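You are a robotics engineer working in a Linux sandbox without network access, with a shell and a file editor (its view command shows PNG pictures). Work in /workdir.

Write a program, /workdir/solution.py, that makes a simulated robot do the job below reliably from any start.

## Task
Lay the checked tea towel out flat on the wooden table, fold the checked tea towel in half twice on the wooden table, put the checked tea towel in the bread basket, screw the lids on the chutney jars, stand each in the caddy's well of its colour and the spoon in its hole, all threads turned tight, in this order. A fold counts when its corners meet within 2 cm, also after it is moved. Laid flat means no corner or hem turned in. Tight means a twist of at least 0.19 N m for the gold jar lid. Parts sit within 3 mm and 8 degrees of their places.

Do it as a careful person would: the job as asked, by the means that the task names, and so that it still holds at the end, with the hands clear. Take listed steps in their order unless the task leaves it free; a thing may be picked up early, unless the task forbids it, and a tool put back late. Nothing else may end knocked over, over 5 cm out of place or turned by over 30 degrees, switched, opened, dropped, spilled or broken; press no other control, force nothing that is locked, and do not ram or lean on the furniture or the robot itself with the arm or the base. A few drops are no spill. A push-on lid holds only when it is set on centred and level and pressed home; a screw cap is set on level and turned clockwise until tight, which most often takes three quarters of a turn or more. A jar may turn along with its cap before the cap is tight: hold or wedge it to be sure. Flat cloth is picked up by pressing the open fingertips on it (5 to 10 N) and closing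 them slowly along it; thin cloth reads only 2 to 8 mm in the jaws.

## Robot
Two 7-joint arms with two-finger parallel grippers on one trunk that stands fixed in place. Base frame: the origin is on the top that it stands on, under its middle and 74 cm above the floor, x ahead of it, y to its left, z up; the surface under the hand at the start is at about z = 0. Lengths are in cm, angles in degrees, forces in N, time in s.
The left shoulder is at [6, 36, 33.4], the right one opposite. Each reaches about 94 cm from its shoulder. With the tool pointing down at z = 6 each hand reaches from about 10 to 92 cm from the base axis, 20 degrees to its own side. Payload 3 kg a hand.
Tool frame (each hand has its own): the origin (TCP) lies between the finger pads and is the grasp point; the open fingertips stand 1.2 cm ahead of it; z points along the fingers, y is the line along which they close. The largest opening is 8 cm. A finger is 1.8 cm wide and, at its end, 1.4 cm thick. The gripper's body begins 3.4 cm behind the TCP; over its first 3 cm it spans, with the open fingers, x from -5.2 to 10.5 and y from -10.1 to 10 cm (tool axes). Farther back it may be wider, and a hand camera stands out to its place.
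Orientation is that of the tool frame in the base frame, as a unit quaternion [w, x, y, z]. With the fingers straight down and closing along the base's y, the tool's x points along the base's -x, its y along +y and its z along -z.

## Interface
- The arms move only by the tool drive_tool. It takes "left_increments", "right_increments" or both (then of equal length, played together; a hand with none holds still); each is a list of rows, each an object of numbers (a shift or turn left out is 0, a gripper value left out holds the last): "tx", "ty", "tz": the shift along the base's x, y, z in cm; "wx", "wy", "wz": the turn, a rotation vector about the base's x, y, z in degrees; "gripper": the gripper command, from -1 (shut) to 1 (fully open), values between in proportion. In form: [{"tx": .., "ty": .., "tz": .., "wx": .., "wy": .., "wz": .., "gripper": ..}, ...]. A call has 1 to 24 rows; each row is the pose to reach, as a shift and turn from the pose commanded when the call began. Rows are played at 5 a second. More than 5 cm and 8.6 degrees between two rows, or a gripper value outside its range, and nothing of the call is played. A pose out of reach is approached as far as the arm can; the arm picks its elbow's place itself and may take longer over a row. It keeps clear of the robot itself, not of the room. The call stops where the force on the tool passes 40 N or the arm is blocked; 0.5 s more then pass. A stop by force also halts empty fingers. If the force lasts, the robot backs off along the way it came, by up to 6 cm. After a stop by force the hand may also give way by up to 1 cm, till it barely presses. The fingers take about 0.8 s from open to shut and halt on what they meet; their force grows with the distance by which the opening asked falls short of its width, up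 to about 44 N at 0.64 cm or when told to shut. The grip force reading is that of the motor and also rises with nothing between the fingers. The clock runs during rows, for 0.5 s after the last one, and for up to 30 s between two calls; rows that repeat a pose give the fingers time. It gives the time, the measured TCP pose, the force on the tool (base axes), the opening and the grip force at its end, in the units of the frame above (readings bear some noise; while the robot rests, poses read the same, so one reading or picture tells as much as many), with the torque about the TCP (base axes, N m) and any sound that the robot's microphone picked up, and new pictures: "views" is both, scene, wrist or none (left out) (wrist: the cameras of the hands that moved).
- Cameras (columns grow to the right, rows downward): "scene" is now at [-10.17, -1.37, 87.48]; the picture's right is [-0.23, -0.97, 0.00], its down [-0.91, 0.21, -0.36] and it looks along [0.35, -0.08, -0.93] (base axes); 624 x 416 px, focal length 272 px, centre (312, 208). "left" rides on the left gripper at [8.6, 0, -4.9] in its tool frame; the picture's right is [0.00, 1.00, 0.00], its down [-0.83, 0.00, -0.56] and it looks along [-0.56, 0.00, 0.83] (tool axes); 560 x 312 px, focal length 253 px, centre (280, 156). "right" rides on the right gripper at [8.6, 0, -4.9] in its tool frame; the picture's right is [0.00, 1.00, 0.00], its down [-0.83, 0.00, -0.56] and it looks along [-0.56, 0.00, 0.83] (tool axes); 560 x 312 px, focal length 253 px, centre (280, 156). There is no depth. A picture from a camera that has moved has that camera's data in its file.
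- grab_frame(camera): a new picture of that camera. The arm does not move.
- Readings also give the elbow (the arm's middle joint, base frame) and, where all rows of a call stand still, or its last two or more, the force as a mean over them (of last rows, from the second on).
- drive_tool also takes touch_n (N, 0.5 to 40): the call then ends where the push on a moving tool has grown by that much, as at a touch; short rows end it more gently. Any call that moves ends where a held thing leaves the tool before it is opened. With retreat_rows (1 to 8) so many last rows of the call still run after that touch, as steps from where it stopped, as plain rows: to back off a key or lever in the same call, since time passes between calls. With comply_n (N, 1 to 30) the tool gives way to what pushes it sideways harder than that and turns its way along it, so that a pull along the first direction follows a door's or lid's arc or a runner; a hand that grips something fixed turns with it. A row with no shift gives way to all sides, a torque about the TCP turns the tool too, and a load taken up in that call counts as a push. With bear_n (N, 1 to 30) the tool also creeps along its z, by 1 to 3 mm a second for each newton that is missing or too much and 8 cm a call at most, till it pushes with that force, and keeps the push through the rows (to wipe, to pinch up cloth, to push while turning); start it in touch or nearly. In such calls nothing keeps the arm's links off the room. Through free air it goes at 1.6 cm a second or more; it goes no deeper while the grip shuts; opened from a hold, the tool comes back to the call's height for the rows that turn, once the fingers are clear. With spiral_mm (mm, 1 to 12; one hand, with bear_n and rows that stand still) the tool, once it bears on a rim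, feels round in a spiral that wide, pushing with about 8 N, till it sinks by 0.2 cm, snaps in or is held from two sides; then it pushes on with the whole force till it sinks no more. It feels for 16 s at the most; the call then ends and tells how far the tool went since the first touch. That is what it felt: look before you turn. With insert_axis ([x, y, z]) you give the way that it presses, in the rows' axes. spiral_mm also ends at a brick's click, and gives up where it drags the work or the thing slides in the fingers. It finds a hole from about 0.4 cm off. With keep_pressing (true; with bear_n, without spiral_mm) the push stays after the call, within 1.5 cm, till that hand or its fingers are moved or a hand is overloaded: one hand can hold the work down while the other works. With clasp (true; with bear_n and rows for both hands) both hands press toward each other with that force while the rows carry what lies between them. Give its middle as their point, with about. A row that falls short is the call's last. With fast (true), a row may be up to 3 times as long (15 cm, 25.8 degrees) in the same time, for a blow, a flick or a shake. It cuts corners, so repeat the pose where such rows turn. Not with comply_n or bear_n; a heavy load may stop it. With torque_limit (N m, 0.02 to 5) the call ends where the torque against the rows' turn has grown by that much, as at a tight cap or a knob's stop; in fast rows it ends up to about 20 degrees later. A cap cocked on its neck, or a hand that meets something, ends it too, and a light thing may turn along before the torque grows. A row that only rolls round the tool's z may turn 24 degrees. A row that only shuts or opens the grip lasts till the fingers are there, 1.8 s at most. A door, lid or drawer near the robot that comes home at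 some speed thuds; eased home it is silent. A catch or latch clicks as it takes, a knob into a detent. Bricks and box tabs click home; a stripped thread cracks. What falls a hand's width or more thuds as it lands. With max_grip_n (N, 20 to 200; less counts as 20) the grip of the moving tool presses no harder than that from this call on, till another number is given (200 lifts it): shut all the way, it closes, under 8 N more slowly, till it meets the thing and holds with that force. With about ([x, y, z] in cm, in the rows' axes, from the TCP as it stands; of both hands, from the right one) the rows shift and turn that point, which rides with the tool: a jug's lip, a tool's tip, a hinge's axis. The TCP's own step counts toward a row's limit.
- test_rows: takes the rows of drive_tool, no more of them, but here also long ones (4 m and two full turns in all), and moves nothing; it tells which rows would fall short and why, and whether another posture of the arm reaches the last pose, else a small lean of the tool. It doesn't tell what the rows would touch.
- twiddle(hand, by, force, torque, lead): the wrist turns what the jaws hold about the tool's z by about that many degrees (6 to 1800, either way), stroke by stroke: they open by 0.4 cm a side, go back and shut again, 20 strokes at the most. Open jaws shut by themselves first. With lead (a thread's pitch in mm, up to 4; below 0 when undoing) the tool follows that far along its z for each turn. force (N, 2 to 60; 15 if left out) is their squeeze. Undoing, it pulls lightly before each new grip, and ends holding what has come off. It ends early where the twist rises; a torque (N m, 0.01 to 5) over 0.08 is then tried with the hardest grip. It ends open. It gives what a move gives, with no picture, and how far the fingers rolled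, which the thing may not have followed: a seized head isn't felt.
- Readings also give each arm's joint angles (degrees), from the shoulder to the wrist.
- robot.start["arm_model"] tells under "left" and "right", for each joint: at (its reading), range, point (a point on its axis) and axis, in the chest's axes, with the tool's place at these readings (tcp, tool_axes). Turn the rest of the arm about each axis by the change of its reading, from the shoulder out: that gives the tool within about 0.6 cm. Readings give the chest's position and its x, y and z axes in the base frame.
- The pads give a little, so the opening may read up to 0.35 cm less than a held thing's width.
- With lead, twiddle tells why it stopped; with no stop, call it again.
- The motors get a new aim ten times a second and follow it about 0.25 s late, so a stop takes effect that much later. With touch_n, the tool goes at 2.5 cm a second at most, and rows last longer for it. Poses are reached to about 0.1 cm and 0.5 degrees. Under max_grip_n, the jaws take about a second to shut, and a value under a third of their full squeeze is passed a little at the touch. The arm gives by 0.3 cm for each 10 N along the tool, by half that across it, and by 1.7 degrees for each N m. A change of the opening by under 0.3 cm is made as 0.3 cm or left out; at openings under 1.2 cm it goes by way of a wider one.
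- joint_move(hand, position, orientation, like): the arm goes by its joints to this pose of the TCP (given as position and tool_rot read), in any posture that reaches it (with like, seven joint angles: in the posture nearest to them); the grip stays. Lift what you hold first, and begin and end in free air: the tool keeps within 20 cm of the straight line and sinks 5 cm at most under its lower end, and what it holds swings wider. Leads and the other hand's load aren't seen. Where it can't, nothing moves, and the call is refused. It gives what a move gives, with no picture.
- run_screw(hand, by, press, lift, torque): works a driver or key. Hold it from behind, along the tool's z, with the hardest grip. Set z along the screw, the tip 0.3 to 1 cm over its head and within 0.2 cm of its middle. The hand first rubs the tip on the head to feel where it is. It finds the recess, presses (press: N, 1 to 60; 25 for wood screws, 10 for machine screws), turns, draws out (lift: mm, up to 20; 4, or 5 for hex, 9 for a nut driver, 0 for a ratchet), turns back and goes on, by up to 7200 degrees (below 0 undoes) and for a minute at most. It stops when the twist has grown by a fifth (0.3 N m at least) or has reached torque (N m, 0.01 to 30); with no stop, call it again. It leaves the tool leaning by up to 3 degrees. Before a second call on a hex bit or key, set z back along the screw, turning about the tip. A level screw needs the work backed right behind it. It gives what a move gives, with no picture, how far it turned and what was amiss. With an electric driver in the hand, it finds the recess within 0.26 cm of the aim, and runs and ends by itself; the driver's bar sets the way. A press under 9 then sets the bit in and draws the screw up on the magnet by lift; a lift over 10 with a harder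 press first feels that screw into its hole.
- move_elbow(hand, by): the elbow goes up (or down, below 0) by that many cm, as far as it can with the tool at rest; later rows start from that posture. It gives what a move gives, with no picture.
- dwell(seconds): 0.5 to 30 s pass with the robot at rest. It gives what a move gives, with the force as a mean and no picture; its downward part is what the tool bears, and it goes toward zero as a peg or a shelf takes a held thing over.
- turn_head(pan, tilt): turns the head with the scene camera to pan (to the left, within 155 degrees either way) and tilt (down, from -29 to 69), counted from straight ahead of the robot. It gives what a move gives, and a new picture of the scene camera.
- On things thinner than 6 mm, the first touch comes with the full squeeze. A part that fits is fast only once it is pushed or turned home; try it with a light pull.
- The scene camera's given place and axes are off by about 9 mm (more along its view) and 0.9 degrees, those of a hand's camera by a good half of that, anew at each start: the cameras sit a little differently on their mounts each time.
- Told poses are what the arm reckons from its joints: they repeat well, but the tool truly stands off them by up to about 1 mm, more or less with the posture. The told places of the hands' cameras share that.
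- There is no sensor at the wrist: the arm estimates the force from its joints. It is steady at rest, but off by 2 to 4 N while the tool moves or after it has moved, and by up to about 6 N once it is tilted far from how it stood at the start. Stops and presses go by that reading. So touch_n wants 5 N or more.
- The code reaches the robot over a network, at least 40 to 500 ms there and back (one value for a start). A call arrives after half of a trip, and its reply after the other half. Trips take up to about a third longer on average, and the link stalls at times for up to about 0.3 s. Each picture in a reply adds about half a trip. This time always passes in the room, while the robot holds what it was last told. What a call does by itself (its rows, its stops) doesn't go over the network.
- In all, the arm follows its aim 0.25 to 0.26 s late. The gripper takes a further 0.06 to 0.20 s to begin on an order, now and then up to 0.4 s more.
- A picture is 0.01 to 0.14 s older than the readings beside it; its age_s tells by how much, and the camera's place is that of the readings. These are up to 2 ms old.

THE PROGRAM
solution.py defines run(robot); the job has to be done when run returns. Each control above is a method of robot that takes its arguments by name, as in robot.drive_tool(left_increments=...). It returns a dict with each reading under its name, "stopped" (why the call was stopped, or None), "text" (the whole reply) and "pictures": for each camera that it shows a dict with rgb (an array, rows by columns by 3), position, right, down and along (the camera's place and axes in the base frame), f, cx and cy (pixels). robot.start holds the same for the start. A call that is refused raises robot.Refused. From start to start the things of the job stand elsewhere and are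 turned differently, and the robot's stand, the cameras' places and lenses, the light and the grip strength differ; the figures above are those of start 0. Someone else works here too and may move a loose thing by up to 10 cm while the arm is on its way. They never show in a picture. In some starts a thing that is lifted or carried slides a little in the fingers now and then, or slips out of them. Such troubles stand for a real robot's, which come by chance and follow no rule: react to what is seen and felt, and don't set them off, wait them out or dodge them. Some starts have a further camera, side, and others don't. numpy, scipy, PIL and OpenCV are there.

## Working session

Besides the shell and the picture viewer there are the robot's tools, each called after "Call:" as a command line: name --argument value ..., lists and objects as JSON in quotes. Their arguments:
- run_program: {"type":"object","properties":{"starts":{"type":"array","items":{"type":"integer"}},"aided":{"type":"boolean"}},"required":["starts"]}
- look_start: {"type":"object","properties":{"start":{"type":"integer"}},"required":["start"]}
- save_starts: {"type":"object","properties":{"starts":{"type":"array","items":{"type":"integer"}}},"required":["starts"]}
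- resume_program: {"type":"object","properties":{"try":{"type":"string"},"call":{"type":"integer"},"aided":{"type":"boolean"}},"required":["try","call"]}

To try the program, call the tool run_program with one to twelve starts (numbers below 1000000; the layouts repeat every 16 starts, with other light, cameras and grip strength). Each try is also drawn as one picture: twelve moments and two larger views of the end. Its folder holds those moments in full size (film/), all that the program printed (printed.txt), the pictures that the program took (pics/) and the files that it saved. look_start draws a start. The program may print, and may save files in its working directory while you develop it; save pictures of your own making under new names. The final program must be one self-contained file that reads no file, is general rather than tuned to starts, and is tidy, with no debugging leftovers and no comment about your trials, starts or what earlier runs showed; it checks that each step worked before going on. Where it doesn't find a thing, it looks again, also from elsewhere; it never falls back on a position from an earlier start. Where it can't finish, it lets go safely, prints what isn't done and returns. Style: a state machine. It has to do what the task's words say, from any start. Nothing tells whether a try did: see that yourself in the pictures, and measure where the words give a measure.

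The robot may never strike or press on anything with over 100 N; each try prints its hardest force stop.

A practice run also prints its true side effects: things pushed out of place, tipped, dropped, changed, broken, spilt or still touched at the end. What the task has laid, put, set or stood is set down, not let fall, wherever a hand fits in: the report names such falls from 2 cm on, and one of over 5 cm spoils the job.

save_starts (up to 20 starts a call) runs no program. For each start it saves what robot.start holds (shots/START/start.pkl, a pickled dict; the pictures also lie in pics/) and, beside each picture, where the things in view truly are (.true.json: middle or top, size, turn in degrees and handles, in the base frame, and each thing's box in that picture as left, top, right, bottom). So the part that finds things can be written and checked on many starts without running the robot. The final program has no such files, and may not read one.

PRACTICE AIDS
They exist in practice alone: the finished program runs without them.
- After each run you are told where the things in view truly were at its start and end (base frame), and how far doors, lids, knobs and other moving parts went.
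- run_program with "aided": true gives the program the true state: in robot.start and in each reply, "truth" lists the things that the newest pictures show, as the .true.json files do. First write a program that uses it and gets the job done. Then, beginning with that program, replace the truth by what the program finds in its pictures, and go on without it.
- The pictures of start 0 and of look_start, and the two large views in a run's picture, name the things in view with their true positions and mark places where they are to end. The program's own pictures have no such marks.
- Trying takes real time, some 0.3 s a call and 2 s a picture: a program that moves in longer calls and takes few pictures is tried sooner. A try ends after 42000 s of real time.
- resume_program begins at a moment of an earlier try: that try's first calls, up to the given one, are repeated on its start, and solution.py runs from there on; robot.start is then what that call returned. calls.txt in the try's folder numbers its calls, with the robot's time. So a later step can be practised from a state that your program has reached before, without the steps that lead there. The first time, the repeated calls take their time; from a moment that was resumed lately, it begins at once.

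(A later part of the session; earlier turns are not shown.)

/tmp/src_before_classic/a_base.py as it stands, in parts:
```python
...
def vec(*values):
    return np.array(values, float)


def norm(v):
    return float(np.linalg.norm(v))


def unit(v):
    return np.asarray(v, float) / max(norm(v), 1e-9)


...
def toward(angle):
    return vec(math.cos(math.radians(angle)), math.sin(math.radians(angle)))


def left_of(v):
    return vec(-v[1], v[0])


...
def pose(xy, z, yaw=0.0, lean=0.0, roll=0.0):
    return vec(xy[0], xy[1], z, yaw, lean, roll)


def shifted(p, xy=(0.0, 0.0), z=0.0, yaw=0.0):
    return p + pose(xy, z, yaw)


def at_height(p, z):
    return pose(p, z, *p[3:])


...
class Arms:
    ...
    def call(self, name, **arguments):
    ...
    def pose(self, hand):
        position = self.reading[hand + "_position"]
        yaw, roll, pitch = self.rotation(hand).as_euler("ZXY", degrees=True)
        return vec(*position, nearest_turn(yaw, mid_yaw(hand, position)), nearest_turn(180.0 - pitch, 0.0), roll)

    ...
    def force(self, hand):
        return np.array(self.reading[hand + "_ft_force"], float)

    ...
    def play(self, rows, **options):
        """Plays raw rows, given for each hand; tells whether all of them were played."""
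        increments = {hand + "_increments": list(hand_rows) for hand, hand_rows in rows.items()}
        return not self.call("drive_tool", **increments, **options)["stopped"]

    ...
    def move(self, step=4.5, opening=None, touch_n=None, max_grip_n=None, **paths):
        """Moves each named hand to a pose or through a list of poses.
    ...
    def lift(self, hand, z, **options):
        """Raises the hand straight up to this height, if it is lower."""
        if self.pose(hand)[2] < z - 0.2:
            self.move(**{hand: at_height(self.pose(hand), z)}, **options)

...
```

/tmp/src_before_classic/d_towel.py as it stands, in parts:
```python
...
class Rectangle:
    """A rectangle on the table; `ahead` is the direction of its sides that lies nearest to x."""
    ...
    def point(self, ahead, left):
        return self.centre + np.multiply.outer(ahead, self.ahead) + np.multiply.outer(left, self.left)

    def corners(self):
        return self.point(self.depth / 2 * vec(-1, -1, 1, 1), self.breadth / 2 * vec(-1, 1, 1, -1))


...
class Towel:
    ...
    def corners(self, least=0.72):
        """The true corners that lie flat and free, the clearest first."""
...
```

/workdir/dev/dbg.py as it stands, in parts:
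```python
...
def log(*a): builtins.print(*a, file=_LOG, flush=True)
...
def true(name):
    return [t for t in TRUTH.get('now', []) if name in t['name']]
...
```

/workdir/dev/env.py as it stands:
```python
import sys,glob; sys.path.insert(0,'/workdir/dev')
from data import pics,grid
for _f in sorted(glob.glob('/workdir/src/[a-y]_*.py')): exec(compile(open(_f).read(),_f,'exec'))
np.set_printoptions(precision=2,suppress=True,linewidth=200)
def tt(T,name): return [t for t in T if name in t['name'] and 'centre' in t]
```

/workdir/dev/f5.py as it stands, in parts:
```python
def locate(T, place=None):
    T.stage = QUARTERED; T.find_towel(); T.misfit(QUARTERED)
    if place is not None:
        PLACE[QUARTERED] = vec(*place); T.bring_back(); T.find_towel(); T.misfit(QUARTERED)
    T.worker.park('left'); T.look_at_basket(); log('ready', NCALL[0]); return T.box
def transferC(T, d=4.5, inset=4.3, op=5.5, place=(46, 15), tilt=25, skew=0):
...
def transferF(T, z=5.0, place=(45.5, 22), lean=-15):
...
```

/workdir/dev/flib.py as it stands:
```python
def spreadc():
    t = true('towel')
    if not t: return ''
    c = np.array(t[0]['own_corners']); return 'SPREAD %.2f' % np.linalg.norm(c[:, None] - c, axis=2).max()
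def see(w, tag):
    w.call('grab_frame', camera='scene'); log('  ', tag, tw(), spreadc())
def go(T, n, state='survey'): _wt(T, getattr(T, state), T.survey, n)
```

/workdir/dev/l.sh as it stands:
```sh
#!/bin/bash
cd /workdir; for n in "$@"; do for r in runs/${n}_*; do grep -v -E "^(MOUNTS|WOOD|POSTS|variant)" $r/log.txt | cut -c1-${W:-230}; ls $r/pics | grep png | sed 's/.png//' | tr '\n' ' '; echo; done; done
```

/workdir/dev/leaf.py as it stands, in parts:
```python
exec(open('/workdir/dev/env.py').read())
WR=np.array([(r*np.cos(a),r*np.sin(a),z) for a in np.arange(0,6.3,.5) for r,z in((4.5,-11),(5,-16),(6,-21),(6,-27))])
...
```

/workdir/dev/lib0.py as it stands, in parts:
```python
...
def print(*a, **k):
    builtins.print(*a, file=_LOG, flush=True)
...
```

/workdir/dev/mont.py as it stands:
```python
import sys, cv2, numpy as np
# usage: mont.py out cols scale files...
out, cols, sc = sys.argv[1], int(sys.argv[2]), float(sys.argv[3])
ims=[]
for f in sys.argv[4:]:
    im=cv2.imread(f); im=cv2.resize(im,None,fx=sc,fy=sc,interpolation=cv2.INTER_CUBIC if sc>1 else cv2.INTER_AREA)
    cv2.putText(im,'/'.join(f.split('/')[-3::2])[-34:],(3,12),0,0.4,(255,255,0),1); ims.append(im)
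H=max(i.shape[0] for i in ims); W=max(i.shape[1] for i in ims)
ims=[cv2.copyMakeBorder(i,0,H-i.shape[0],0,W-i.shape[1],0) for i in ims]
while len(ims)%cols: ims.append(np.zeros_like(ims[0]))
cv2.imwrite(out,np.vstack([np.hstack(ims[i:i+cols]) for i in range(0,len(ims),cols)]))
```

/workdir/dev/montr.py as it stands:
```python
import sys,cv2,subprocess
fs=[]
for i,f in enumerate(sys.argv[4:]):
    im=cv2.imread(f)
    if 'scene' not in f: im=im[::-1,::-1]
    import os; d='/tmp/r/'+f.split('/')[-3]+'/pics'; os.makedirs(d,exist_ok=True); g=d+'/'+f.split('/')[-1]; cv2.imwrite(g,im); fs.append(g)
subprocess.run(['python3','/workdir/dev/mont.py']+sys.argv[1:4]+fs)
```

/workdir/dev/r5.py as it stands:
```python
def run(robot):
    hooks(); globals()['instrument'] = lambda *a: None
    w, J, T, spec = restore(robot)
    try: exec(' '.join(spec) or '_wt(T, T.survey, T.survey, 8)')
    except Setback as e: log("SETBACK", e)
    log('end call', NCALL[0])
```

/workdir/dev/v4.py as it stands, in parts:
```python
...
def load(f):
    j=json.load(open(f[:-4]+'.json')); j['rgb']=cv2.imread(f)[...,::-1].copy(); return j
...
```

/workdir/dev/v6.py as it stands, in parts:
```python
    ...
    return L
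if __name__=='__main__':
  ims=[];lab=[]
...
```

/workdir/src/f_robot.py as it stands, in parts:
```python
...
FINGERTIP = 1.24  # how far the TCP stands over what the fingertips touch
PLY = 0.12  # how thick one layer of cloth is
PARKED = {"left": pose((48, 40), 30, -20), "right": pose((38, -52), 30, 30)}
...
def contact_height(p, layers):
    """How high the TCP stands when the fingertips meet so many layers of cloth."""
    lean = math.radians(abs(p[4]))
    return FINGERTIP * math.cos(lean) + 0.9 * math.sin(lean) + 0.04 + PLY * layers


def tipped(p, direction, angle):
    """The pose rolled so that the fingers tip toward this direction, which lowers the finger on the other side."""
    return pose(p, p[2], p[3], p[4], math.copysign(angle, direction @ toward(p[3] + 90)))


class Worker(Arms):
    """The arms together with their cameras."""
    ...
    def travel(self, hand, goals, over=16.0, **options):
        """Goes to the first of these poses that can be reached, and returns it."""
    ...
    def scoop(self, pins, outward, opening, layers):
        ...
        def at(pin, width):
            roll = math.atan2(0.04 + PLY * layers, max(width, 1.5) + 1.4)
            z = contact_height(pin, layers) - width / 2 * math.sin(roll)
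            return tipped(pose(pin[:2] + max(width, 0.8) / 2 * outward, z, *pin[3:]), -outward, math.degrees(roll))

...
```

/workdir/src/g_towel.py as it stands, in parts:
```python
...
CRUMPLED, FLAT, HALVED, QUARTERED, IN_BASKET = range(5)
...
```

Call:
resume_program --try "096_start3" --call 230 --aided true

```text
start 3: the program ran to its end; ended at 418 s after 17 calls; force stops 0; side effects: none; picture: runs/104_start3/film.png
truly, at the start (base frame, cm): checked tea towel middle [22.6, -24.2, 1.8], its own corners [[19.6, -16.6, 0.1], [14.1, -22.2, 2.0], [29.0, -35.4, 0.3], [36.9, -20.6, 0.1]], 31% lying open; wooden table top [36.9, -26.2, 0.0], turned -90.0 degrees; wooden caddy middle [20.5, 2.7, 1.2], turned -87.0 degrees; cilantro chutney jar middle [31.0, 18.0, 3.0], turned -86.0 degrees; tomato chutney jar middle [23.2, 17.5, 3.0], turned -86.0 degrees; chutney spoon middle [19.5, 14.1, 6.3], turned -86.0 degrees; gold jar lid middle [15.4, 17.0, 1.1], turned -86.0 degrees; gold jar lid middle [7.7, 16.5, 1.1], turned -86.0 degrees; leaflet middle [65.6, -25.3, 13.3], turned -88.0 degrees; bread basket middle [21.6, -57.3, 2.0], turned -91.0 degrees
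truly, at the end (base frame, cm): checked tea towel middle [48.1, 23.8, 0.4], its own corners [[56.7, 31.5, 1.3], [56.5, 32.8, 1.0], [57.0, 32.1, 0.1], [56.2, 32.2, 0.1]], 26% lying open; wooden table top [36.9, -26.2, 0.0], turned -90.0 degrees; wooden caddy middle [20.5, 2.7, 1.2], turned -87.0 degrees; cilantro chutney jar middle [31.2, 19.2, 3.0], turned -92.0 degrees; tomato chutney jar middle [23.2, 17.5, 3.0], turned -86.0 degrees; chutney spoon middle [19.5, 14.1, 6.3], turned -86.0 degrees; gold jar lid middle [15.4, 17.0, 1.1], turned -86.0 degrees; gold jar lid middle [7.7, 16.5, 1.1], turned -86.0 degrees; leaflet middle [65.6, -25.3, 13.3], turned -88.0 degrees; bread basket middle [21.6, -57.3, 2.0], turned -91.0 degrees; narrow dish middle [19.3, 17.3, 1.3], turned -86.0 degrees
```

```bash
cd /workdir; dev/l.sh 104
```

```text
['090_start3', '3', '1', '230', 'transferF(T,place=None)']
   look l True [47.68 22.83] 16.4x20.4 y-5.5 s0.47 e0.91 (40.3,33.3|0.89) (38.4,13.7|0.86) 
         open 0.26 top 2.4 [[56.4,31.7,1.1],[56.5,32.3,0.9],[56.9,31.5,0.1],[56.2,31.7,0.1]] SPREAD 1.20
   basket (array([ 21.5 , -57.25]), -1) ([21.6, -57.3], -1.0)
ready 238
   scoop r [46.95 15.35] w0.00
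   pinched open 0.26 top 2.6 [[56.7,31.5,1.3],[56.5,32.8,1.0],[57.0,32.1,0.1],[56.2,32.2,0.1]] SPREAD 1.48
SETBACK the right hand has no hold on the towel
end call 247
274_left 277_left 282_right 290_right 291_scene 
```

```bash
cd /workdir; R=runs/104_start3/pics; python3 dev/montr.py /tmp/m.png 2 1.0 $R/277_left.png $R/290_right.png runs/102_start3/pics/299_right.png runs/087_start4/pics/246_right.png; tail -6 runs/104_start3/calls.txt
```

```text
242 408.2 s drive_tool
243 411.9 s drive_tool
244 413.0 s drive_tool
245 413.2 s grab_frame
246 413.4 s grab_frame
247 417.6 s drive_tool
```

View /tmp/m.png

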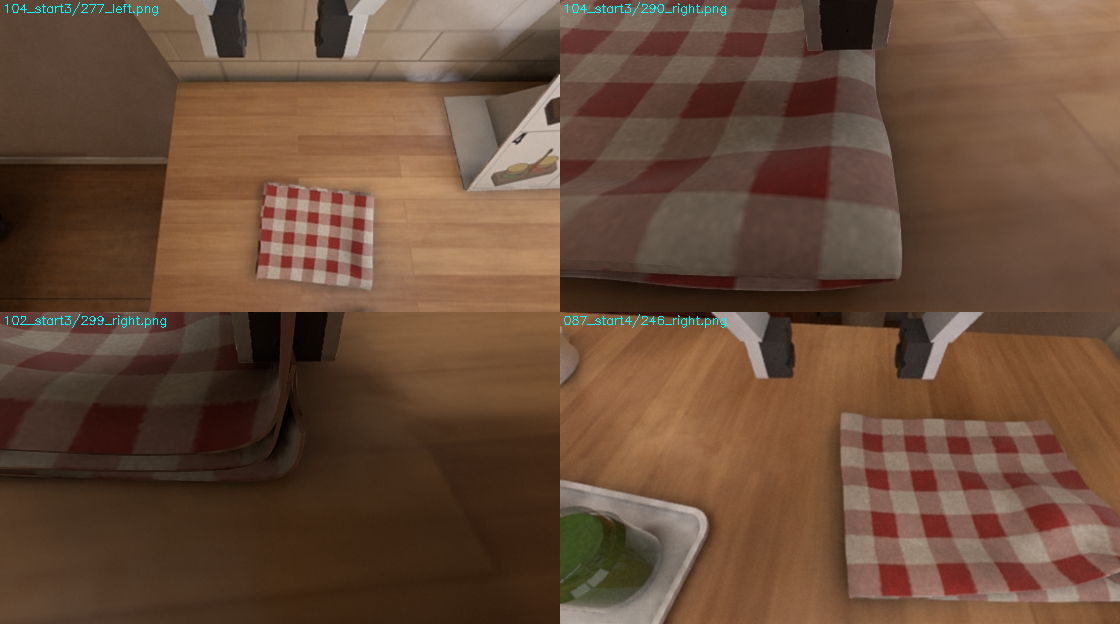

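```bash
cd /workdir; cat >> dev/f5.py <<'E'
def balance(w, hand, pin, outward, op, thicks, layers=4, depths=(0.0, 0.25, 0.5)):
    side = np.r_[left_of(outward), 0]
    def rd():
        w.call('dwell', seconds=0.6); p = w.pose(hand)
        return w.force(hand)[2], float(np.array(w.reading[hand + '_torque']) @ side), p[2], p[5]
    for thick in thicks:
        roll = math.atan2(thick, op + 1.4); z = contact_height(pin, layers) - op / 2 * math.sin(roll)
        p = tipped(pose(pin[:2] + op / 2 * outward, z, *pin[3:]), -outward, math.degrees(roll))
        w.move(**{hand: shifted(p, z=1.0)}, opening=op, step=3.0); w.play({hand: [{'tz': -0.3}, {'tz': -0.6}]}); b = rd(); out = []; last = 0.4
        for d in depths:
            w.play({hand: [{'tz': (-d - last) * k} for k in (0.5, 1)]}); last = -d; r = rd(); out.append('| F%.1f T%.2f dz%.2f r%.1f' % (r[0] - b[0], r[1] - b[1], r[2] - z, r[3] - p[5]))
        log('thick %.2f roll %.1f base F%.1f T%.2f dz%.2f r%.1f' % (thick, p[5], b[0], b[1], b[2] - z, b[3] - p[5]), *out)
        w.move(**{hand: shifted(p, z=1.5)})
def probe(T):
    w = T.worker; box = locate(T, (46, 15)); op = 5.5
    pin = pose(box.point(box.depth / 2 - 5, box.breadth / 2 - 4.3), 0, box.yaw + 180)
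    w.travel("right", shifted(pin, op / 2 * box.left, 13), over=14, opening=op)
    balance(w, 'right', pin, box.left, op, (0.6, 0.5, 0.4, 0.3, 0.2)); see(w, 'end')
    log('bare'); balance(w, 'right', pose((44, -1), 0, 180), vec(0, 1), op, (0.1, 0, -0.1), 0)
    w.lift('right', 12); pin = pose(box.point(0, 4.3 - box.breadth / 2), 0, box.yaw + 180); w.move(right=at_height(pin, 12))
    log('crease'); balance(w, 'right', pin, -box.left, op, (0.6, 0.45, 0.3)); see(w, 'end'); w.lift('right', 12)
E
dev/build.sh dev/clib.py dev/flib.py dev/f5.py src/z_main.py dev/full.py dev/r5.py
echo '090_start3 3 1 230 probe(T)' > dev/resume.txt; echo 0 > dev/variant.txt
```

```text
(no output)
```

Call:
resume_program --try "096_start3" --call 230 --aided true

```text
start 3: the program ran to its end; ended at 550 s after 133 calls; force stops 0; side effects: none; picture: runs/105_start3/film.png
truly, at the start (base frame, cm): checked tea towel middle [22.6, -24.2, 1.8], its own corners [[19.6, -16.6, 0.1], [14.1, -22.2, 2.0], [29.0, -35.4, 0.3], [36.9, -20.6, 0.1]], 31% lying open; wooden table top [36.9, -26.2, 0.0], turned -90.0 degrees; wooden caddy middle [20.5, 2.7, 1.2], turned -87.0 degrees; cilantro chutney jar middle [31.0, 18.0, 3.0], turned -86.0 degrees; tomato chutney jar middle [23.2, 17.5, 3.0], turned -86.0 degrees; chutney spoon middle [19.5, 14.1, 6.3], turned -86.0 degrees; gold jar lid middle [15.4, 17.0, 1.1], turned -86.0 degrees; gold jar lid middle [7.7, 16.5, 1.1], turned -86.0 degrees; leaflet middle [65.6, -25.3, 13.3], turned -88.0 degrees; bread basket middle [21.6, -57.3, 2.0], turned -91.0 degrees
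truly, at the end (base frame, cm): checked tea towel middle [46.4, 15.6, 0.4], its own corners [[54.8, 23.8, 1.2], [54.8, 24.7, 1.0], [55.2, 23.9, 0.1], [54.5, 24.1, 0.1]], 26% lying open; wooden table top [36.9, -26.2, 0.0], turned -90.0 degrees; wooden caddy middle [20.5, 2.7, 1.2], turned -87.0 degrees; cilantro chutney jar middle [31.2, 19.2, 3.0], turned -92.0 degrees; tomato chutney jar middle [23.2, 17.5, 3.0], turned -86.0 degrees; chutney spoon middle [19.5, 14.1, 6.3], turned -86.0 degrees; gold jar lid middle [15.4, 17.0, 1.1], turned -86.0 degrees; gold jar lid middle [7.7, 16.5, 1.1], turned -86.0 degrees; narrow dish middle [19.3, 17.3, 1.3], turned -86.0 degrees; leaflet middle [65.6, -25.3, 13.3], turned -88.0 degrees
```

```bash
cd /workdir; dev/l.sh 105
```

```text
['090_start3', '3', '1', '230', 'probe(T)']
   look l True [47.68 22.83] 16.4x20.4 y-5.5 s0.47 e0.91 (40.3,33.3|0.89) (38.4,13.7|0.86) 
         open 0.26 top 2.4 [[56.4,31.7,1.1],[56.5,32.3,0.9],[56.9,31.5,0.1],[56.2,31.7,0.1]] SPREAD 1.20
bring_back  393.1 call 233
   look l True [46.16 15.29] 16.3x20.5 y-5.6 s0.35 e0.91 (36.9,6.1|0.87) (38.8,26.1|0.86) (53.2,4.5|0.61) 
         open 0.26 top 2.5 [[54.7,24.0,1.2],[54.8,24.7,0.9],[55.2,23.9,0.1],[54.5,24.1,0.1]] SPREAD 1.21
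   basket (array([ 21.5 , -57.25]), -1) ([21.6, -57.3], -1.0)
ready 246
thick 0.60 roll 5.0 base F-0.8 T0.02 dz0.45 r0.1 | F-0.2 T0.07 dz0.01 r0.1 | F5.7 T-0.11 dz-0.02 r-0.3 | F9.9 T-0.22 dz-0.04 r-0.5
thick 0.50 roll 4.1 base F-0.4 T-0.07 dz0.45 r-0.0 | F-0.1 T-0.11 dz0.07 r-0.0 | F2.7 T-0.22 dz-0.08 r-0.1 | F9.1 T-0.40 dz-0.10 r-0.5
thick 0.40 roll 3.3 base F-1.3 T-0.11 dz0.44 r0.1 | F0.1 T0.19 dz0.07 r0.1 | F0.5 T0.18 dz-0.14 r0.1 | F6.2 T0.16 dz-0.19 r-0.1
thick 0.30 roll 2.5 base F-0.9 T0.02 dz0.48 r0.1 | F-0.4 T-0.14 dz-0.00 r0.0 | F1.6 T-0.01 dz-0.19 r0.1 | F6.5 T0.14 dz-0.25 r0.3
thick 0.20 roll 1.7 base F-0.8 T0.05 dz0.52 r0.2 | F0.6 T-0.11 dz0.01 r0.2 | F1.5 T-0.11 dz-0.15 r0.2 | F4.7 T0.00 dz-0.21 r0.3
   end open 0.26 top 2.5 [[54.7,24.0,1.2],[54.8,24.7,0.9],[55.2,23.9,0.1],[54.5,24.1,0.1]] SPREAD 1.21
bare
thick 0.10 roll 0.8 base F0.0 T0.12 dz0.39 r0.2 | F3.7 T-0.17 dz0.25 r-0.1 | F8.2 T-0.31 dz0.20 r-0.6 | F13.7 T-0.70 dz0.13 r-1.1
thick 0.00 roll 0.0 base F-1.6 T-0.11 dz0.46 r0.3 | F3.6 T-0.02 dz0.18 r0.1 | F10.2 T-0.30 dz0.10 r-0.3 | F15.5 T-0.54 dz0.05 r-0.8
thick -0.10 roll 0.8 base F1.0 T-0.07 dz0.43 r-0.3 | F2.4 T-0.05 dz0.18 r-0.5 | F6.7 T-0.22 dz0.13 r-0.8 | F13.4 T-0.55 dz0.06 r-1.4
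crease
thick 0.60 roll -5.0 base F-1.3 T-0.20 dz0.36 r0.0 | F0.9 T-0.01 dz0.03 r0.0 | F8.1 T-0.33 dz0.01 r0.3 | F12.6 T-0.49 dz-0.02 r0.6
thick 0.45 roll -3.7 base F-0.7 T-0.06 dz0.45 r0.2 | F0.5 T0.06 dz0.05 r0.2 | F3.2 T-0.10 dz-0.14 r0.3 | F7.9 T-0.27 dz-0.16 r0.5
thick 0.30 roll -2.5 base F-1.4 T0.03 dz0.44 r-0.2 | F0.0 T-0.06 dz-0.04 r-0.2 | F1.6 T-0.20 dz-0.20 r-0.3 | F5.6 T-0.22 dz-0.24 r-0.3
   end open 0.26 top 2.4 [[54.8,23.8,1.2],[54.8,24.7,1.0],[55.2,23.9,0.1],[54.5,24.1,0.1]] SPREAD 1.27
end call 363
274_left 277_left 285_left 291_right 346_scene 411_scene 
```

```bash
cd /workdir
sed -i 's/^PLY = 0.12 /PLY = 0.08 /; s/roll = math.atan2(0.04 + PLY \* layers, max/roll = math.atan2(0.02 + PLY * layers, max/' src/f_robot.py
cat >> dev/f5.py <<'E'
_pd = Worker.press_down
def _pd2(self, t, o):
    _pd(self, t, o); log('   press', *['%s F%.1f dz%.2f r%.2f (roll %.1f)' % (h[0], self.force(h)[2], self.pose(h)[2] - t[h][2], self.pose(h)[5] - t[h][5], t[h][5]) for h in t])
Worker.press_down = _pd2
E
dev/build.sh dev/clib.py dev/flib.py dev/f5.py src/z_main.py dev/full.py dev/r5.py
cat > dev/resume.txt <<'E'
090_start3 3 1 230 transferC(T)
090_start3 3 1 230 transferF(T,place=None)
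E
echo 0 > dev/variant.txt
```

```text
(no output)
```

Call:
resume_program --try "096_start3" --call 230 --aided true

```text
start 3: the program ran to its end; ended at 460 s after 46 calls; force stops 0; side effects: none; picture: runs/106_start3/film.png
truly, at the start (base frame, cm): checked tea towel middle [22.6, -24.2, 1.8], its own corners [[19.6, -16.6, 0.1], [14.1, -22.2, 2.0], [29.0, -35.4, 0.3], [36.9, -20.6, 0.1]], 31% lying open; wooden table top [36.9, -26.2, 0.0], turned -90.0 degrees; wooden caddy middle [20.5, 2.7, 1.2], turned -87.0 degrees; cilantro chutney jar middle [31.0, 18.0, 3.0], turned -86.0 degrees; tomato chutney jar middle [23.2, 17.5, 3.0], turned -86.0 degrees; chutney spoon middle [19.5, 14.1, 6.3], turned -86.0 degrees; gold jar lid middle [15.4, 17.0, 1.1], turned -86.0 degrees; gold jar lid middle [7.7, 16.5, 1.1], turned -86.0 degrees; leaflet middle [65.6, -25.3, 13.3], turned -88.0 degrees; bread basket middle [21.6, -57.3, 2.0], turned -91.0 degrees
truly, at the end (base frame, cm): checked tea towel middle [19.8, -57.1, 1.5], its own corners [[32.8, -50.0, 0.6], [32.2, -49.9, 1.3], [28.8, -49.3, 2.3], [9.0, -49.5, 0.6]], 25% lying open; wooden table top [36.9, -26.2, 0.0], turned -90.0 degrees; bread basket top [21.6, -57.3, 0.5], turned -91.0 degrees; wooden caddy middle [20.5, 2.7, 1.2], turned -87.0 degrees; cilantro chutney jar middle [31.2, 19.2, 3.0], turned -92.0 degrees; tomato chutney jar middle [23.2, 17.5, 3.0], turned -86.0 degrees; chutney spoon middle [19.5, 14.1, 6.3], turned -86.0 degrees; gold jar lid middle [15.4, 17.0, 1.1], turned -86.0 degrees; gold jar lid middle [7.7, 16.5, 1.1], turned -86.0 degrees; bread basket middle [21.6, -57.3, 2.0], turned -91.0 degrees
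```

Call:
resume_program --try "096_start3" --call 230 --aided true

```text
start 3: the program ran to its end; ended at 442 s after 33 calls; force stops 0; side effects: none; picture: runs/107_start3/film.png
truly, at the start (base frame, cm): checked tea towel middle [22.6, -24.2, 1.8], its own corners [[19.6, -16.6, 0.1], [14.1, -22.2, 2.0], [29.0, -35.4, 0.3], [36.9, -20.6, 0.1]], 31% lying open; wooden table top [36.9, -26.2, 0.0], turned -90.0 degrees; wooden caddy middle [20.5, 2.7, 1.2], turned -87.0 degrees; cilantro chutney jar middle [31.0, 18.0, 3.0], turned -86.0 degrees; tomato chutney jar middle [23.2, 17.5, 3.0], turned -86.0 degrees; chutney spoon middle [19.5, 14.1, 6.3], turned -86.0 degrees; gold jar lid middle [15.4, 17.0, 1.1], turned -86.0 degrees; gold jar lid middle [7.7, 16.5, 1.1], turned -86.0 degrees; leaflet middle [65.6, -25.3, 13.3], turned -88.0 degrees; bread basket middle [21.6, -57.3, 2.0], turned -91.0 degrees
truly, at the end (base frame, cm): checked tea towel middle [22.5, -55.7, 0.9], its own corners [[32.5, -62.5, 1.6], [32.9, -62.3, 1.5], [32.1, -62.7, 0.7], [31.9, -62.2, 0.6]], 26% lying open; bread basket top [21.6, -57.3, 0.5], turned -91.0 degrees; wooden caddy middle [20.5, 2.7, 1.2], turned -87.0 degrees; cilantro chutney jar middle [31.2, 19.2, 3.0], turned -92.0 degrees; tomato chutney jar middle [23.2, 17.5, 3.0], turned -86.0 degrees; chutney spoon middle [19.5, 14.1, 6.3], turned -86.0 degrees; gold jar lid middle [15.4, 17.0, 1.1], turned -86.0 degrees; gold jar lid middle [7.7, 16.5, 1.1], turned -86.0 degrees; bread basket middle [21.6, -57.3, 2.0], turned -91.0 degrees
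```

```bash
cd /workdir; dev/l.sh 106 107 | grep -v -E "look l|  basket"
```

```text
['090_start3', '3', '1', '230', 'transferC(T)']
         open 0.26 top 2.4 [[56.4,31.7,1.1],[56.5,32.3,0.9],[56.9,31.5,0.1],[56.2,31.7,0.1]] SPREAD 1.20
bring_back  393.1 call 233
         open 0.26 top 2.5 [[54.8,24.0,1.2],[54.9,24.7,0.9],[55.3,23.9,0.1],[54.6,24.1,0.1]] SPREAD 1.21
ready 246
   press r F3.2 dz-0.03 r0.16 (roll 2.8)
   scoop r [50.43 20.88] w0.81
   pinched open 0.24 top 5.5 [[53.5,21.3,5.5],[52.9,21.5,5.3],[54.5,22.4,2.2],[54.0,23.2,1.0]] SPREAD 4.91
   hang open 0.12 top 27.0 [[47.4,13.7,27.0],[47.5,14.4,26.0],[48.2,15.5,24.0],[53.3,23.2,0.9]] SPREAD 28.39
   hang open 0.10 top 28.4 [[9.7,-57.4,27.5],[7.3,-56.6,28.4],[6.2,-54.8,27.0],[12.3,-51.8,3.1]] SPREAD 26.23
   laid open 0.24 top 5.8 [[30.8,-50.9,5.1],[28.5,-50.3,5.1],[26.7,-49.7,3.9],[9.0,-49.5,0.6]] SPREAD 22.30
call 268
   opened open 0.24 top 5.2 [[31.9,-49.8,2.8],[31.2,-49.9,3.1],[28.8,-49.3,2.3],[9.0,-49.5,0.6]] SPREAD 23.01
check_basket  452.7 call 272
   BASKET [ 21.5  -57.25] -1 open 0.25 top 5.2 [[32.8,-50.0,0.6],[32.2,-49.9,1.3],[28.8,-49.3,2.3],[9.0,-49.5,0.6]] SPREAD 23.81
end call 276
274_left 277_left 285_left 291_right 294_right 299_right 300_scene 302_scene 303_right 306_right 310_scene 312_right 313_scene 315_right 316_scene 321_right 
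['090_start3', '3', '1', '230', 'transferF(T,place=None)']
         open 0.26 top 2.4 [[56.4,31.7,1.1],[56.5,32.3,0.9],[56.9,31.5,0.1],[56.2,31.7,0.1]] SPREAD 1.20
ready 238
   press r F6.3 dz-0.01 r0.32 (roll 3.4)
   scoop r [46.95 15.35] w0.25
   pinched open 0.25 top 2.6 [[56.5,31.6,1.3],[56.4,32.5,1.0],[56.8,31.7,0.1],[56.1,31.9,0.1]] SPREAD 1.30
   gap open 0.24 top 4.4 [[47.8,-2.4,1.2],[47.8,-1.5,1.0],[48.2,-2.3,0.1],[47.5,-2.1,0.1]] SPREAD 1.27
   turn open 0.22 top 6.5 [[57.1,-47.1,1.0],[57.0,-46.6,1.2],[57.2,-47.3,0.1],[56.7,-47.1,0.1]] SPREAD 1.32
{'stopped': None, 'text': 'every row is in reach', 'every row is in reach': '', 'truth': [{'name': 'checked tea towel', 'centre': [47.8, -53.9, 1.4], 'corners': [[38.9, -56.3, 2.1], [52.8, -64.1, 5.4], [57.0, -46.6, 1.2], [42.3, -
   rim open 0.22 top 7.8 [[46.4,-63.0,1.0],[46.8,-62.7,1.0],[46.1,-63.2,0.1],[46.1,-62.5,0.1]] SPREAD 1.24
   laid open 0.24 top 4.9 [[32.6,-62.4,1.8],[32.9,-62.3,1.5],[32.1,-62.7,0.7],[31.9,-62.2,0.6]] SPREAD 1.40
call 257
check_basket  437.1 call 259
   BASKET [ 21.5  -57.25] -1 open 0.26 top 2.7 [[32.5,-62.5,1.6],[32.9,-62.3,1.5],[32.1,-62.7,0.7],[31.9,-62.2,0.6]] SPREAD 1.35
end call 262
274_left 277_left 282_right 290_right 291_scene 293_scene 294_right 296_scene 299_scene 300_right 302_scene 303_right 308_right 
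```

```bash
cd /workdir
R=runs/107_start3/pics; python3 dev/montr.py /tmp/m.png 3 0.9 $R/290_right.png $R/294_right.png $R/293_scene.png $R/296_scene.png $R/300_right.png $R/299_scene.png $R/303_right.png $R/308_right.png
```

```text
(no output)
```

View /tmp/m.png

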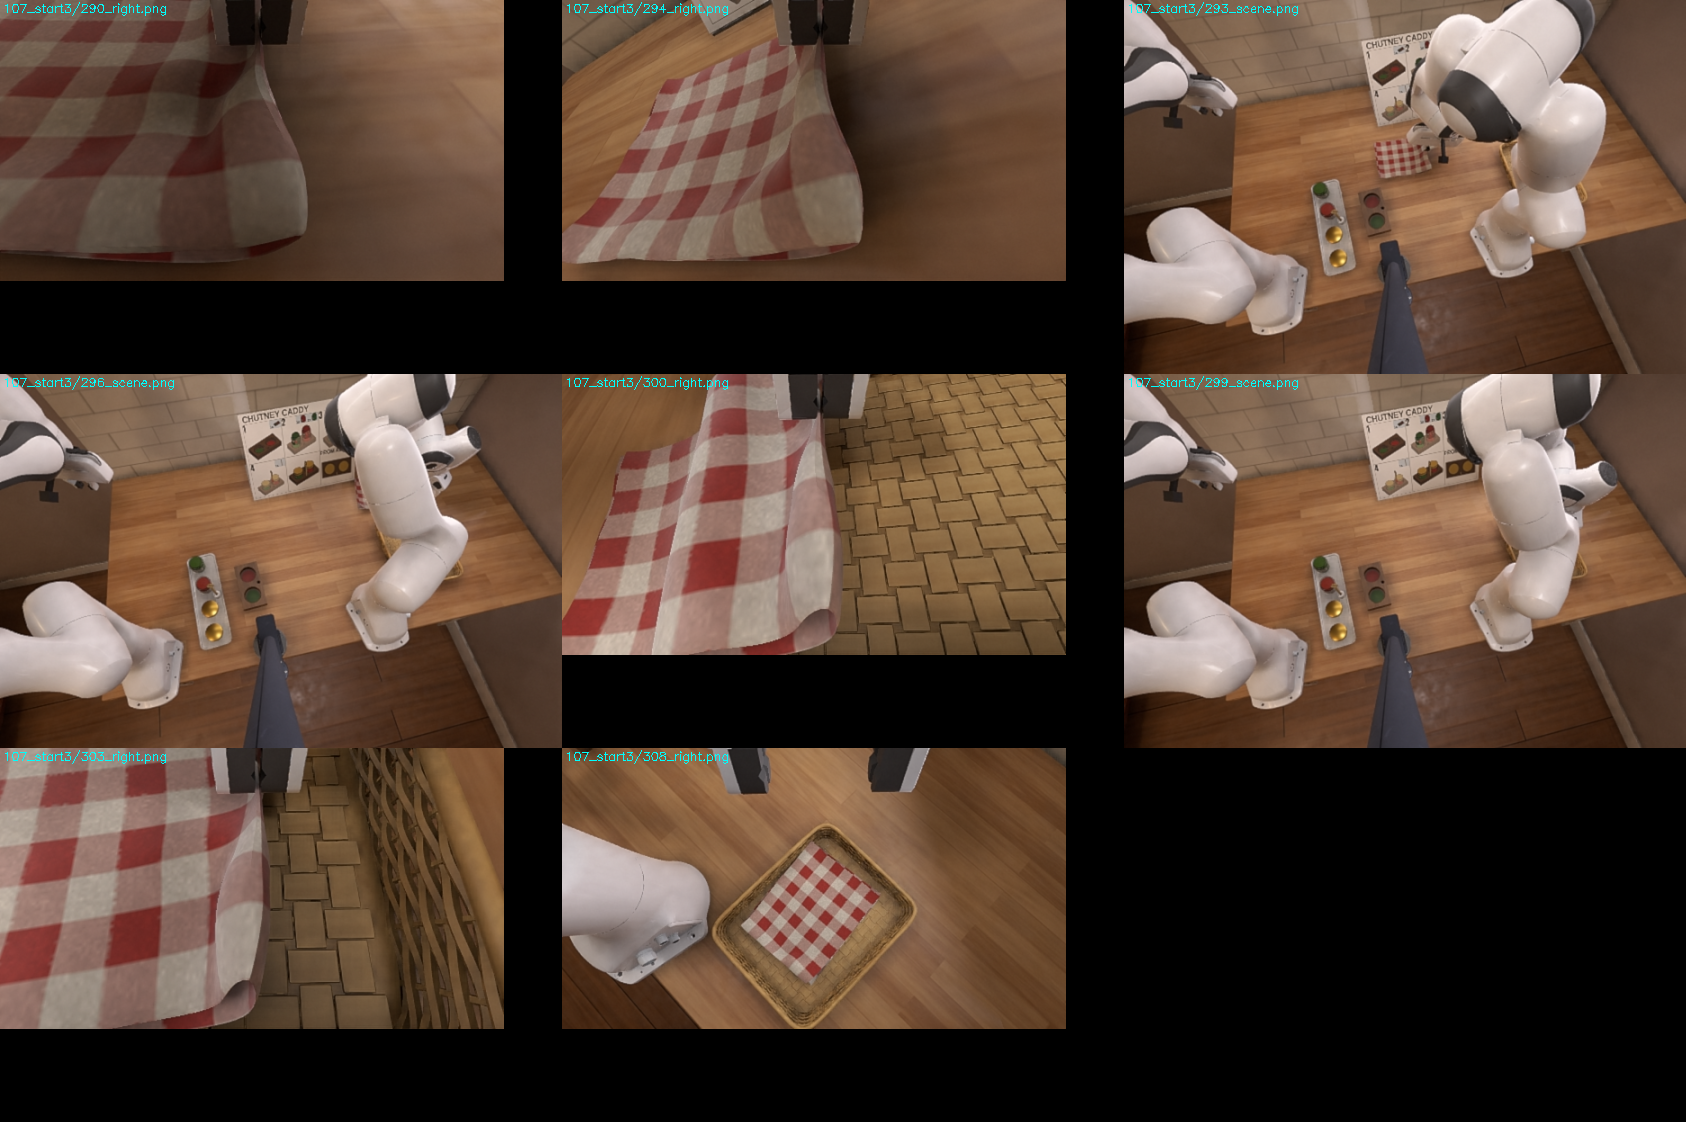

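```bash
cd /workdir; cat > dev/trail.py <<'E'
exec(open('/workdir/dev/env.py').read())
import json,glob
def things(s):
    T={}
    for f in glob.glob(f'/workdir/shots/{s}/**/*.true.json',recursive=True):
        d=json.load(open(f))
        for t in (d if isinstance(d,list) else d.get('things',d)): T[t['name']]=t
    return T
def trail(path,axis,Lt=10):
    P=path[0]+Lt*axis; out=[]
    for a,b in zip(path,path[1:]):
        for h in np.linspace(a,b,int(norm(b-a)*2)+2):
            u=unit(P-h); P=h+Lt*u; out.append([h-1.0*u+8.3*left_of(u),h-1.0*u-8.3*left_of(u),h+18*u-8.3*left_of(u),h+18*u+8.3*left_of(u)])
    return np.array(out)
def rect(t): return Rectangle(vec(*t['centre'][:2]),t['yaw'],*t['size'][:2])
def dist(R,pts):
    l=np.abs((pts-R.centre)@np.array([R.ahead,R.left]).T)-(R.depth/2,R.breadth/2); return l.max(axis=-1)
def edge(Q): return np.concatenate([np.linspace(Q[:,i],Q[:,(i+1)%4],9) for i in range(4)]).reshape(-1,2)
if __name__=='__main__':
  im=np.full((4*420,4*260,3),255,np.uint8)
  for s in range(16):
    T=things(s); B=rect(T['bread basket']); B=Rectangle(B.centre,B.yaw+90,28,23); L=rect(T['leaflet']); j=T['cilantro chutney jar']
    tray=Rectangle(vec(*j['centre'][:2])-11.7*toward(j['yaw']+90),j['yaw']+90,32.4,10.5)
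    path=np.array([(52.8,16.5),(43,11),(39.5,4),(38.5,-8),(40,-36),(41,-54),(44,B.point(23,-7)[1]),B.point(17,-6),B.point(8,-2.5),B.point(-7.5,-.5)])
    Q=trail(path,vec(0,1)); e=edge(Q); f=(Q[-1]-B.centre)@np.array([B.ahead,B.left]).T
    print(s,'leaf %.1f %.1f tray %.1f caddy %.1f'%(dist(L,e[e[:,1]>-20]).min(),dist(L,e[e[:,1]<-20]).min(),dist(tray,e).min(),dist(rect(T['wooden caddy']),e).min()),'end',f[2:].round(1).tolist())
    o=vec(s%4*260,s//4*420)
    def px(p): return (np.c_[(p[:,0])*3.4,(40-p[:,1])*3.4]+o).astype(np.int32)
    for q in Q[::14].tolist()+[Q[-1]]: cv2.polylines(im,[px(np.array(q))],True,(150,150,255))
    for R in (B,L,tray,rect(T['wooden caddy'])): cv2.polylines(im,[px(R.corners())],True,(0,0,0))
    cv2.polylines(im,[px(path)],False,(0,150,0))
  cv2.imwrite('/tmp/m.png',im[:840])
E
python3 dev/trail.py
```

```text
0 leaf 5.4 2.9 tray -0.3 caddy 0.9 end [[10.2, -9.4], [10.8, 7.1]]
1 leaf 2.0 6.0 tray -0.4 caddy -1.2 end [[9.8, -10.1], [11.1, 6.5]]
2 leaf 3.4 2.2 tray 0.2 caddy 1.8 end [[10.4, -9.1], [10.6, 7.5]]
3 leaf 5.9 3.9 tray -0.7 caddy 2.0 end [[10.4, -9.1], [10.6, 7.5]]
4 leaf 4.0 4.3 tray -0.5 caddy -0.6 end [[10.2, -9.4], [10.8, 7.2]]
5 leaf 1.9 4.3 tray -0.7 caddy 2.1 end [[9.9, -9.9], [11.0, 6.6]]
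6 leaf 2.9 3.2 tray -0.5 caddy 1.7 end [[10.4, -8.9], [10.6, 7.7]]
7 leaf 4.7 4.1 tray 0.0 caddy 4.8 end [[10.0, -9.8], [10.9, 6.8]]
8 leaf 7.2 4.4 tray 0.5 caddy -0.7 end [[10.2, -9.5], [10.8, 7.1]]
9 leaf 1.9 4.4 tray -0.7 caddy 2.1 end [[10.3, -9.3], [10.7, 7.3]]
10 leaf 5.8 5.7 tray -1.1 caddy -0.7 end [[10.4, -9.1], [10.6, 7.5]]
11 leaf 6.5 3.9 tray -0.8 caddy 0.1 end [[10.3, -9.2], [10.7, 7.3]]
12 leaf 6.1 3.4 tray -0.7 caddy -0.1 end [[10.5, -8.8], [10.5, 7.8]]
13 leaf 5.4 1.5 tray 1.4 caddy 2.0 end [[10.3, -9.3], [10.7, 7.3]]
14 leaf 4.4 4.5 tray 0.3 caddy 1.0 end [[10.1, -9.6], [10.8, 7.0]]
15 leaf 2.9 3.0 tray -0.7 caddy 3.3 end [[10.2, -9.4], [10.8, 7.2]]
```

View /tmp/m.png

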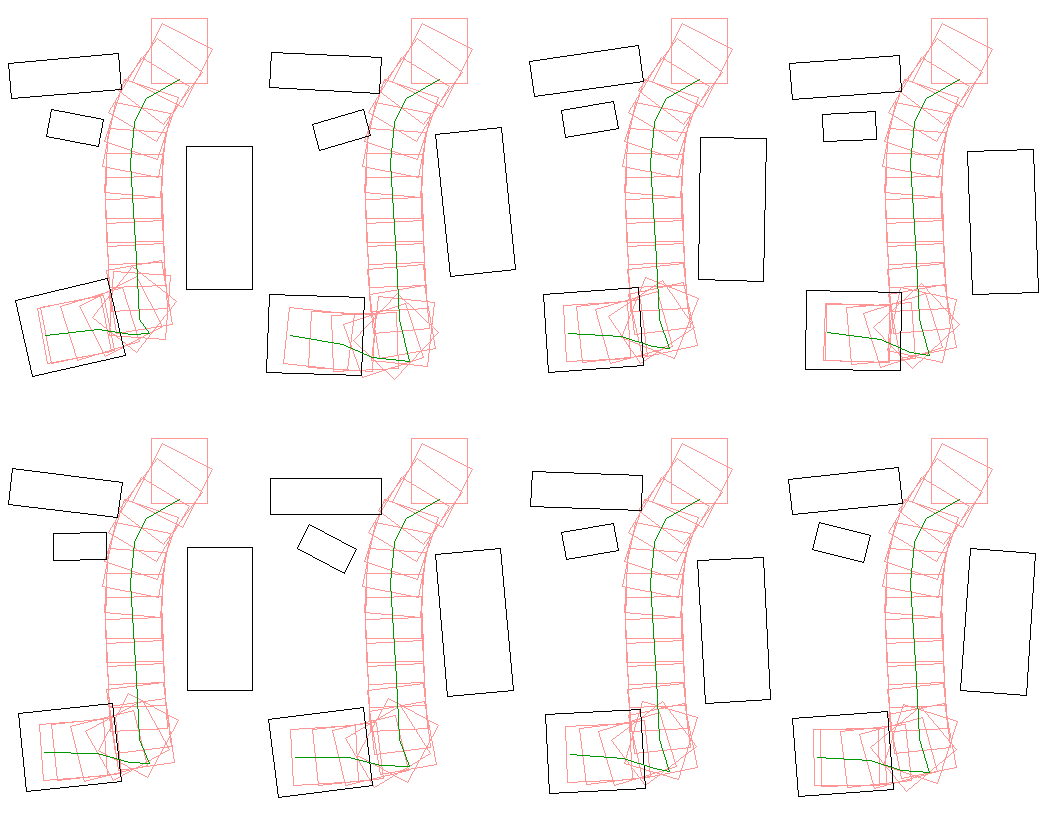

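```bash
cd /workdir; for r in runs/090_* runs/097* runs/098* runs/099*; do echo $r; grep -E -A1 "look l" $r/log.txt | grep -B1 -E "open (0.9[0-9]|1.00|0.8[5-9])" | grep -v '^--' | paste - - | sed -E 's/ +/ /g; s/look l//; s/\([0-9.]+,[0-9.]+\|([0-9.]+)\)/\1/g' | cut -c1-175; done
```

```text
runs/090_start2
  True [54.07 29.56] 29.6x39.6 y-0.6 s0.78 e0.86 0.86 0.85 0.64 	 open 0.92 top 1.6 [[40.1,10.1,0.3],[66.6,10.0,0.1],[67.3,49.4,0.1],[40.1,48.8,0.2]] 
  True [57.13 29.59] 29.8x39.3 y-0.3 s2.23 e0.75 0.88 0.77 0.73 	 open 0.92 top 1.7 [[42.9,10.2,0.1],[66.9,11.2,0.9],[69.1,49.0,0.2],[42.7,49.0,0.1]] 
  True [60.46 29.55] 29.6x39.3 y-0.5 s2.87 e0.74 0.88 0.80 0.64 	 open 0.91 top 2.1 [[46.2,10.3,0.1],[69.6,11.5,1.0],[71.8,48.8,0.2],[46.1,49.0,0.1]] 
  True [54.77 29.43] 31.3x40.0 y0.6 s1.55 e0.83 0.84 0.76 0.67 	 open 0.96 top 1.6 [[39.9,9.9,0.1],[70.2,9.8,0.1],[69.4,48.8,0.1],[40.3,48.7,0.1]] 
  True [57.97 29.38] 31.7x39.7 y0.5 s0.86 e0.90 0.86 0.83 0.80 	 open 0.99 top 1.5 [[42.7,9.7,0.1],[73.1,9.8,0.1],[71.6,48.7,0.1],[42.4,48.5,0.1]] 
  True [53.74 29.08] 31.5x39.7 y-2.1 s0.64 e0.90 0.88 0.87 0.87 0.86 	 open 0.97 top 1.3 [[68.3,9.0,0.9],[37.9,11.1,1.3],[39.4,49.1,0.6],[69.3,48.2,1.1]] 
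runs/090_start3
  True [55.01 29.38] 31.7x39.8 y0.4 s0.47 e0.92 0.88 0.88 0.73 0.69 	 open 0.98 top 1.2 [[39.9,9.6,0.2],[70.7,9.5,0.1],[70.5,49.2,0.1],[39.7,48.7,0.1]] 
runs/090_start6
  True [55.18 29.59] 31.7x39.4 y0.2 s0.52 e0.91 0.89 0.87 0.64 	 open 0.98 top 1.3 [[40.1,10.0,0.1],[70.4,9.7,0.2],[70.1,49.2,0.1],[39.6,48.8,0.2]] 
  True [58.45 29.49] 31.8x39.2 y0.1 s0.63 e0.91 0.88 0.87 0.76 0.75 	 open 0.98 top 1.1 [[43.2,10.0,0.2],[73.6,9.6,0.2],[73.4,49.1,0.1],[42.7,48.7,0.1]] 
runs/090_start8
  True [54.19 29.37] 29.7x39.6 y-0.2 s1.52 e0.79 0.88 0.73 	 open 0.92 top 1.6 [[40.3,9.9,0.4],[64.0,11.1,0.1],[67.4,49.0,0.1],[39.8,48.8,0.2]] 
  True [57.28 29.41] 29.9x39.1 y0.1 s2.98 e0.64 0.87 0.80 0.78 	 open 0.91 top 1.7 [[42.9,10.0,0.2],[65.9,11.3,0.1],[69.4,48.8,0.1],[42.7,48.8,0.1]] 
  True [60.63 29.48] 29.7x39.2 y-0.2 s3.07 e0.66 0.85 0.84 0.73 	 open 0.91 top 1.7 [[46.2,10.2,0.2],[69.1,11.4,0.1],[72.4,48.7,0.2],[46.2,48.9,0.1]] 
runs/097_start2
  True [54.98 29.66] 31.7x39.7 y-0.2 s2.11 e0.82 0.87 0.86 0.75 0.68 	 open 0.98 top 1.6 [[40.8,10.2,0.2],[70.3,9.9,0.1],[70.6,49.3,0.1],[39.8,49.0,0.1]] 
runs/098_start8
runs/099_start3
  True [54.99 29.35] 31.6x39.8 y0.4 s0.44 e0.92 0.89 0.88 0.70 0.69 	 open 0.98 top 1.2 [[39.9,9.6,0.2],[70.7,9.5,0.1],[70.5,49.2,0.1],[39.7,48.7,0.1]] 
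  True [57.97 29.97] 31.9x39.6 y-0.1 s0.45 e0.91 0.90 0.89 0.87 0.87 	 open 1.00 top 0.9 [[42.4,10.5,0.1],[73.5,10.1,0.1],[73.5,49.8,0.1],[42.5,49.3,0.1]] 
```

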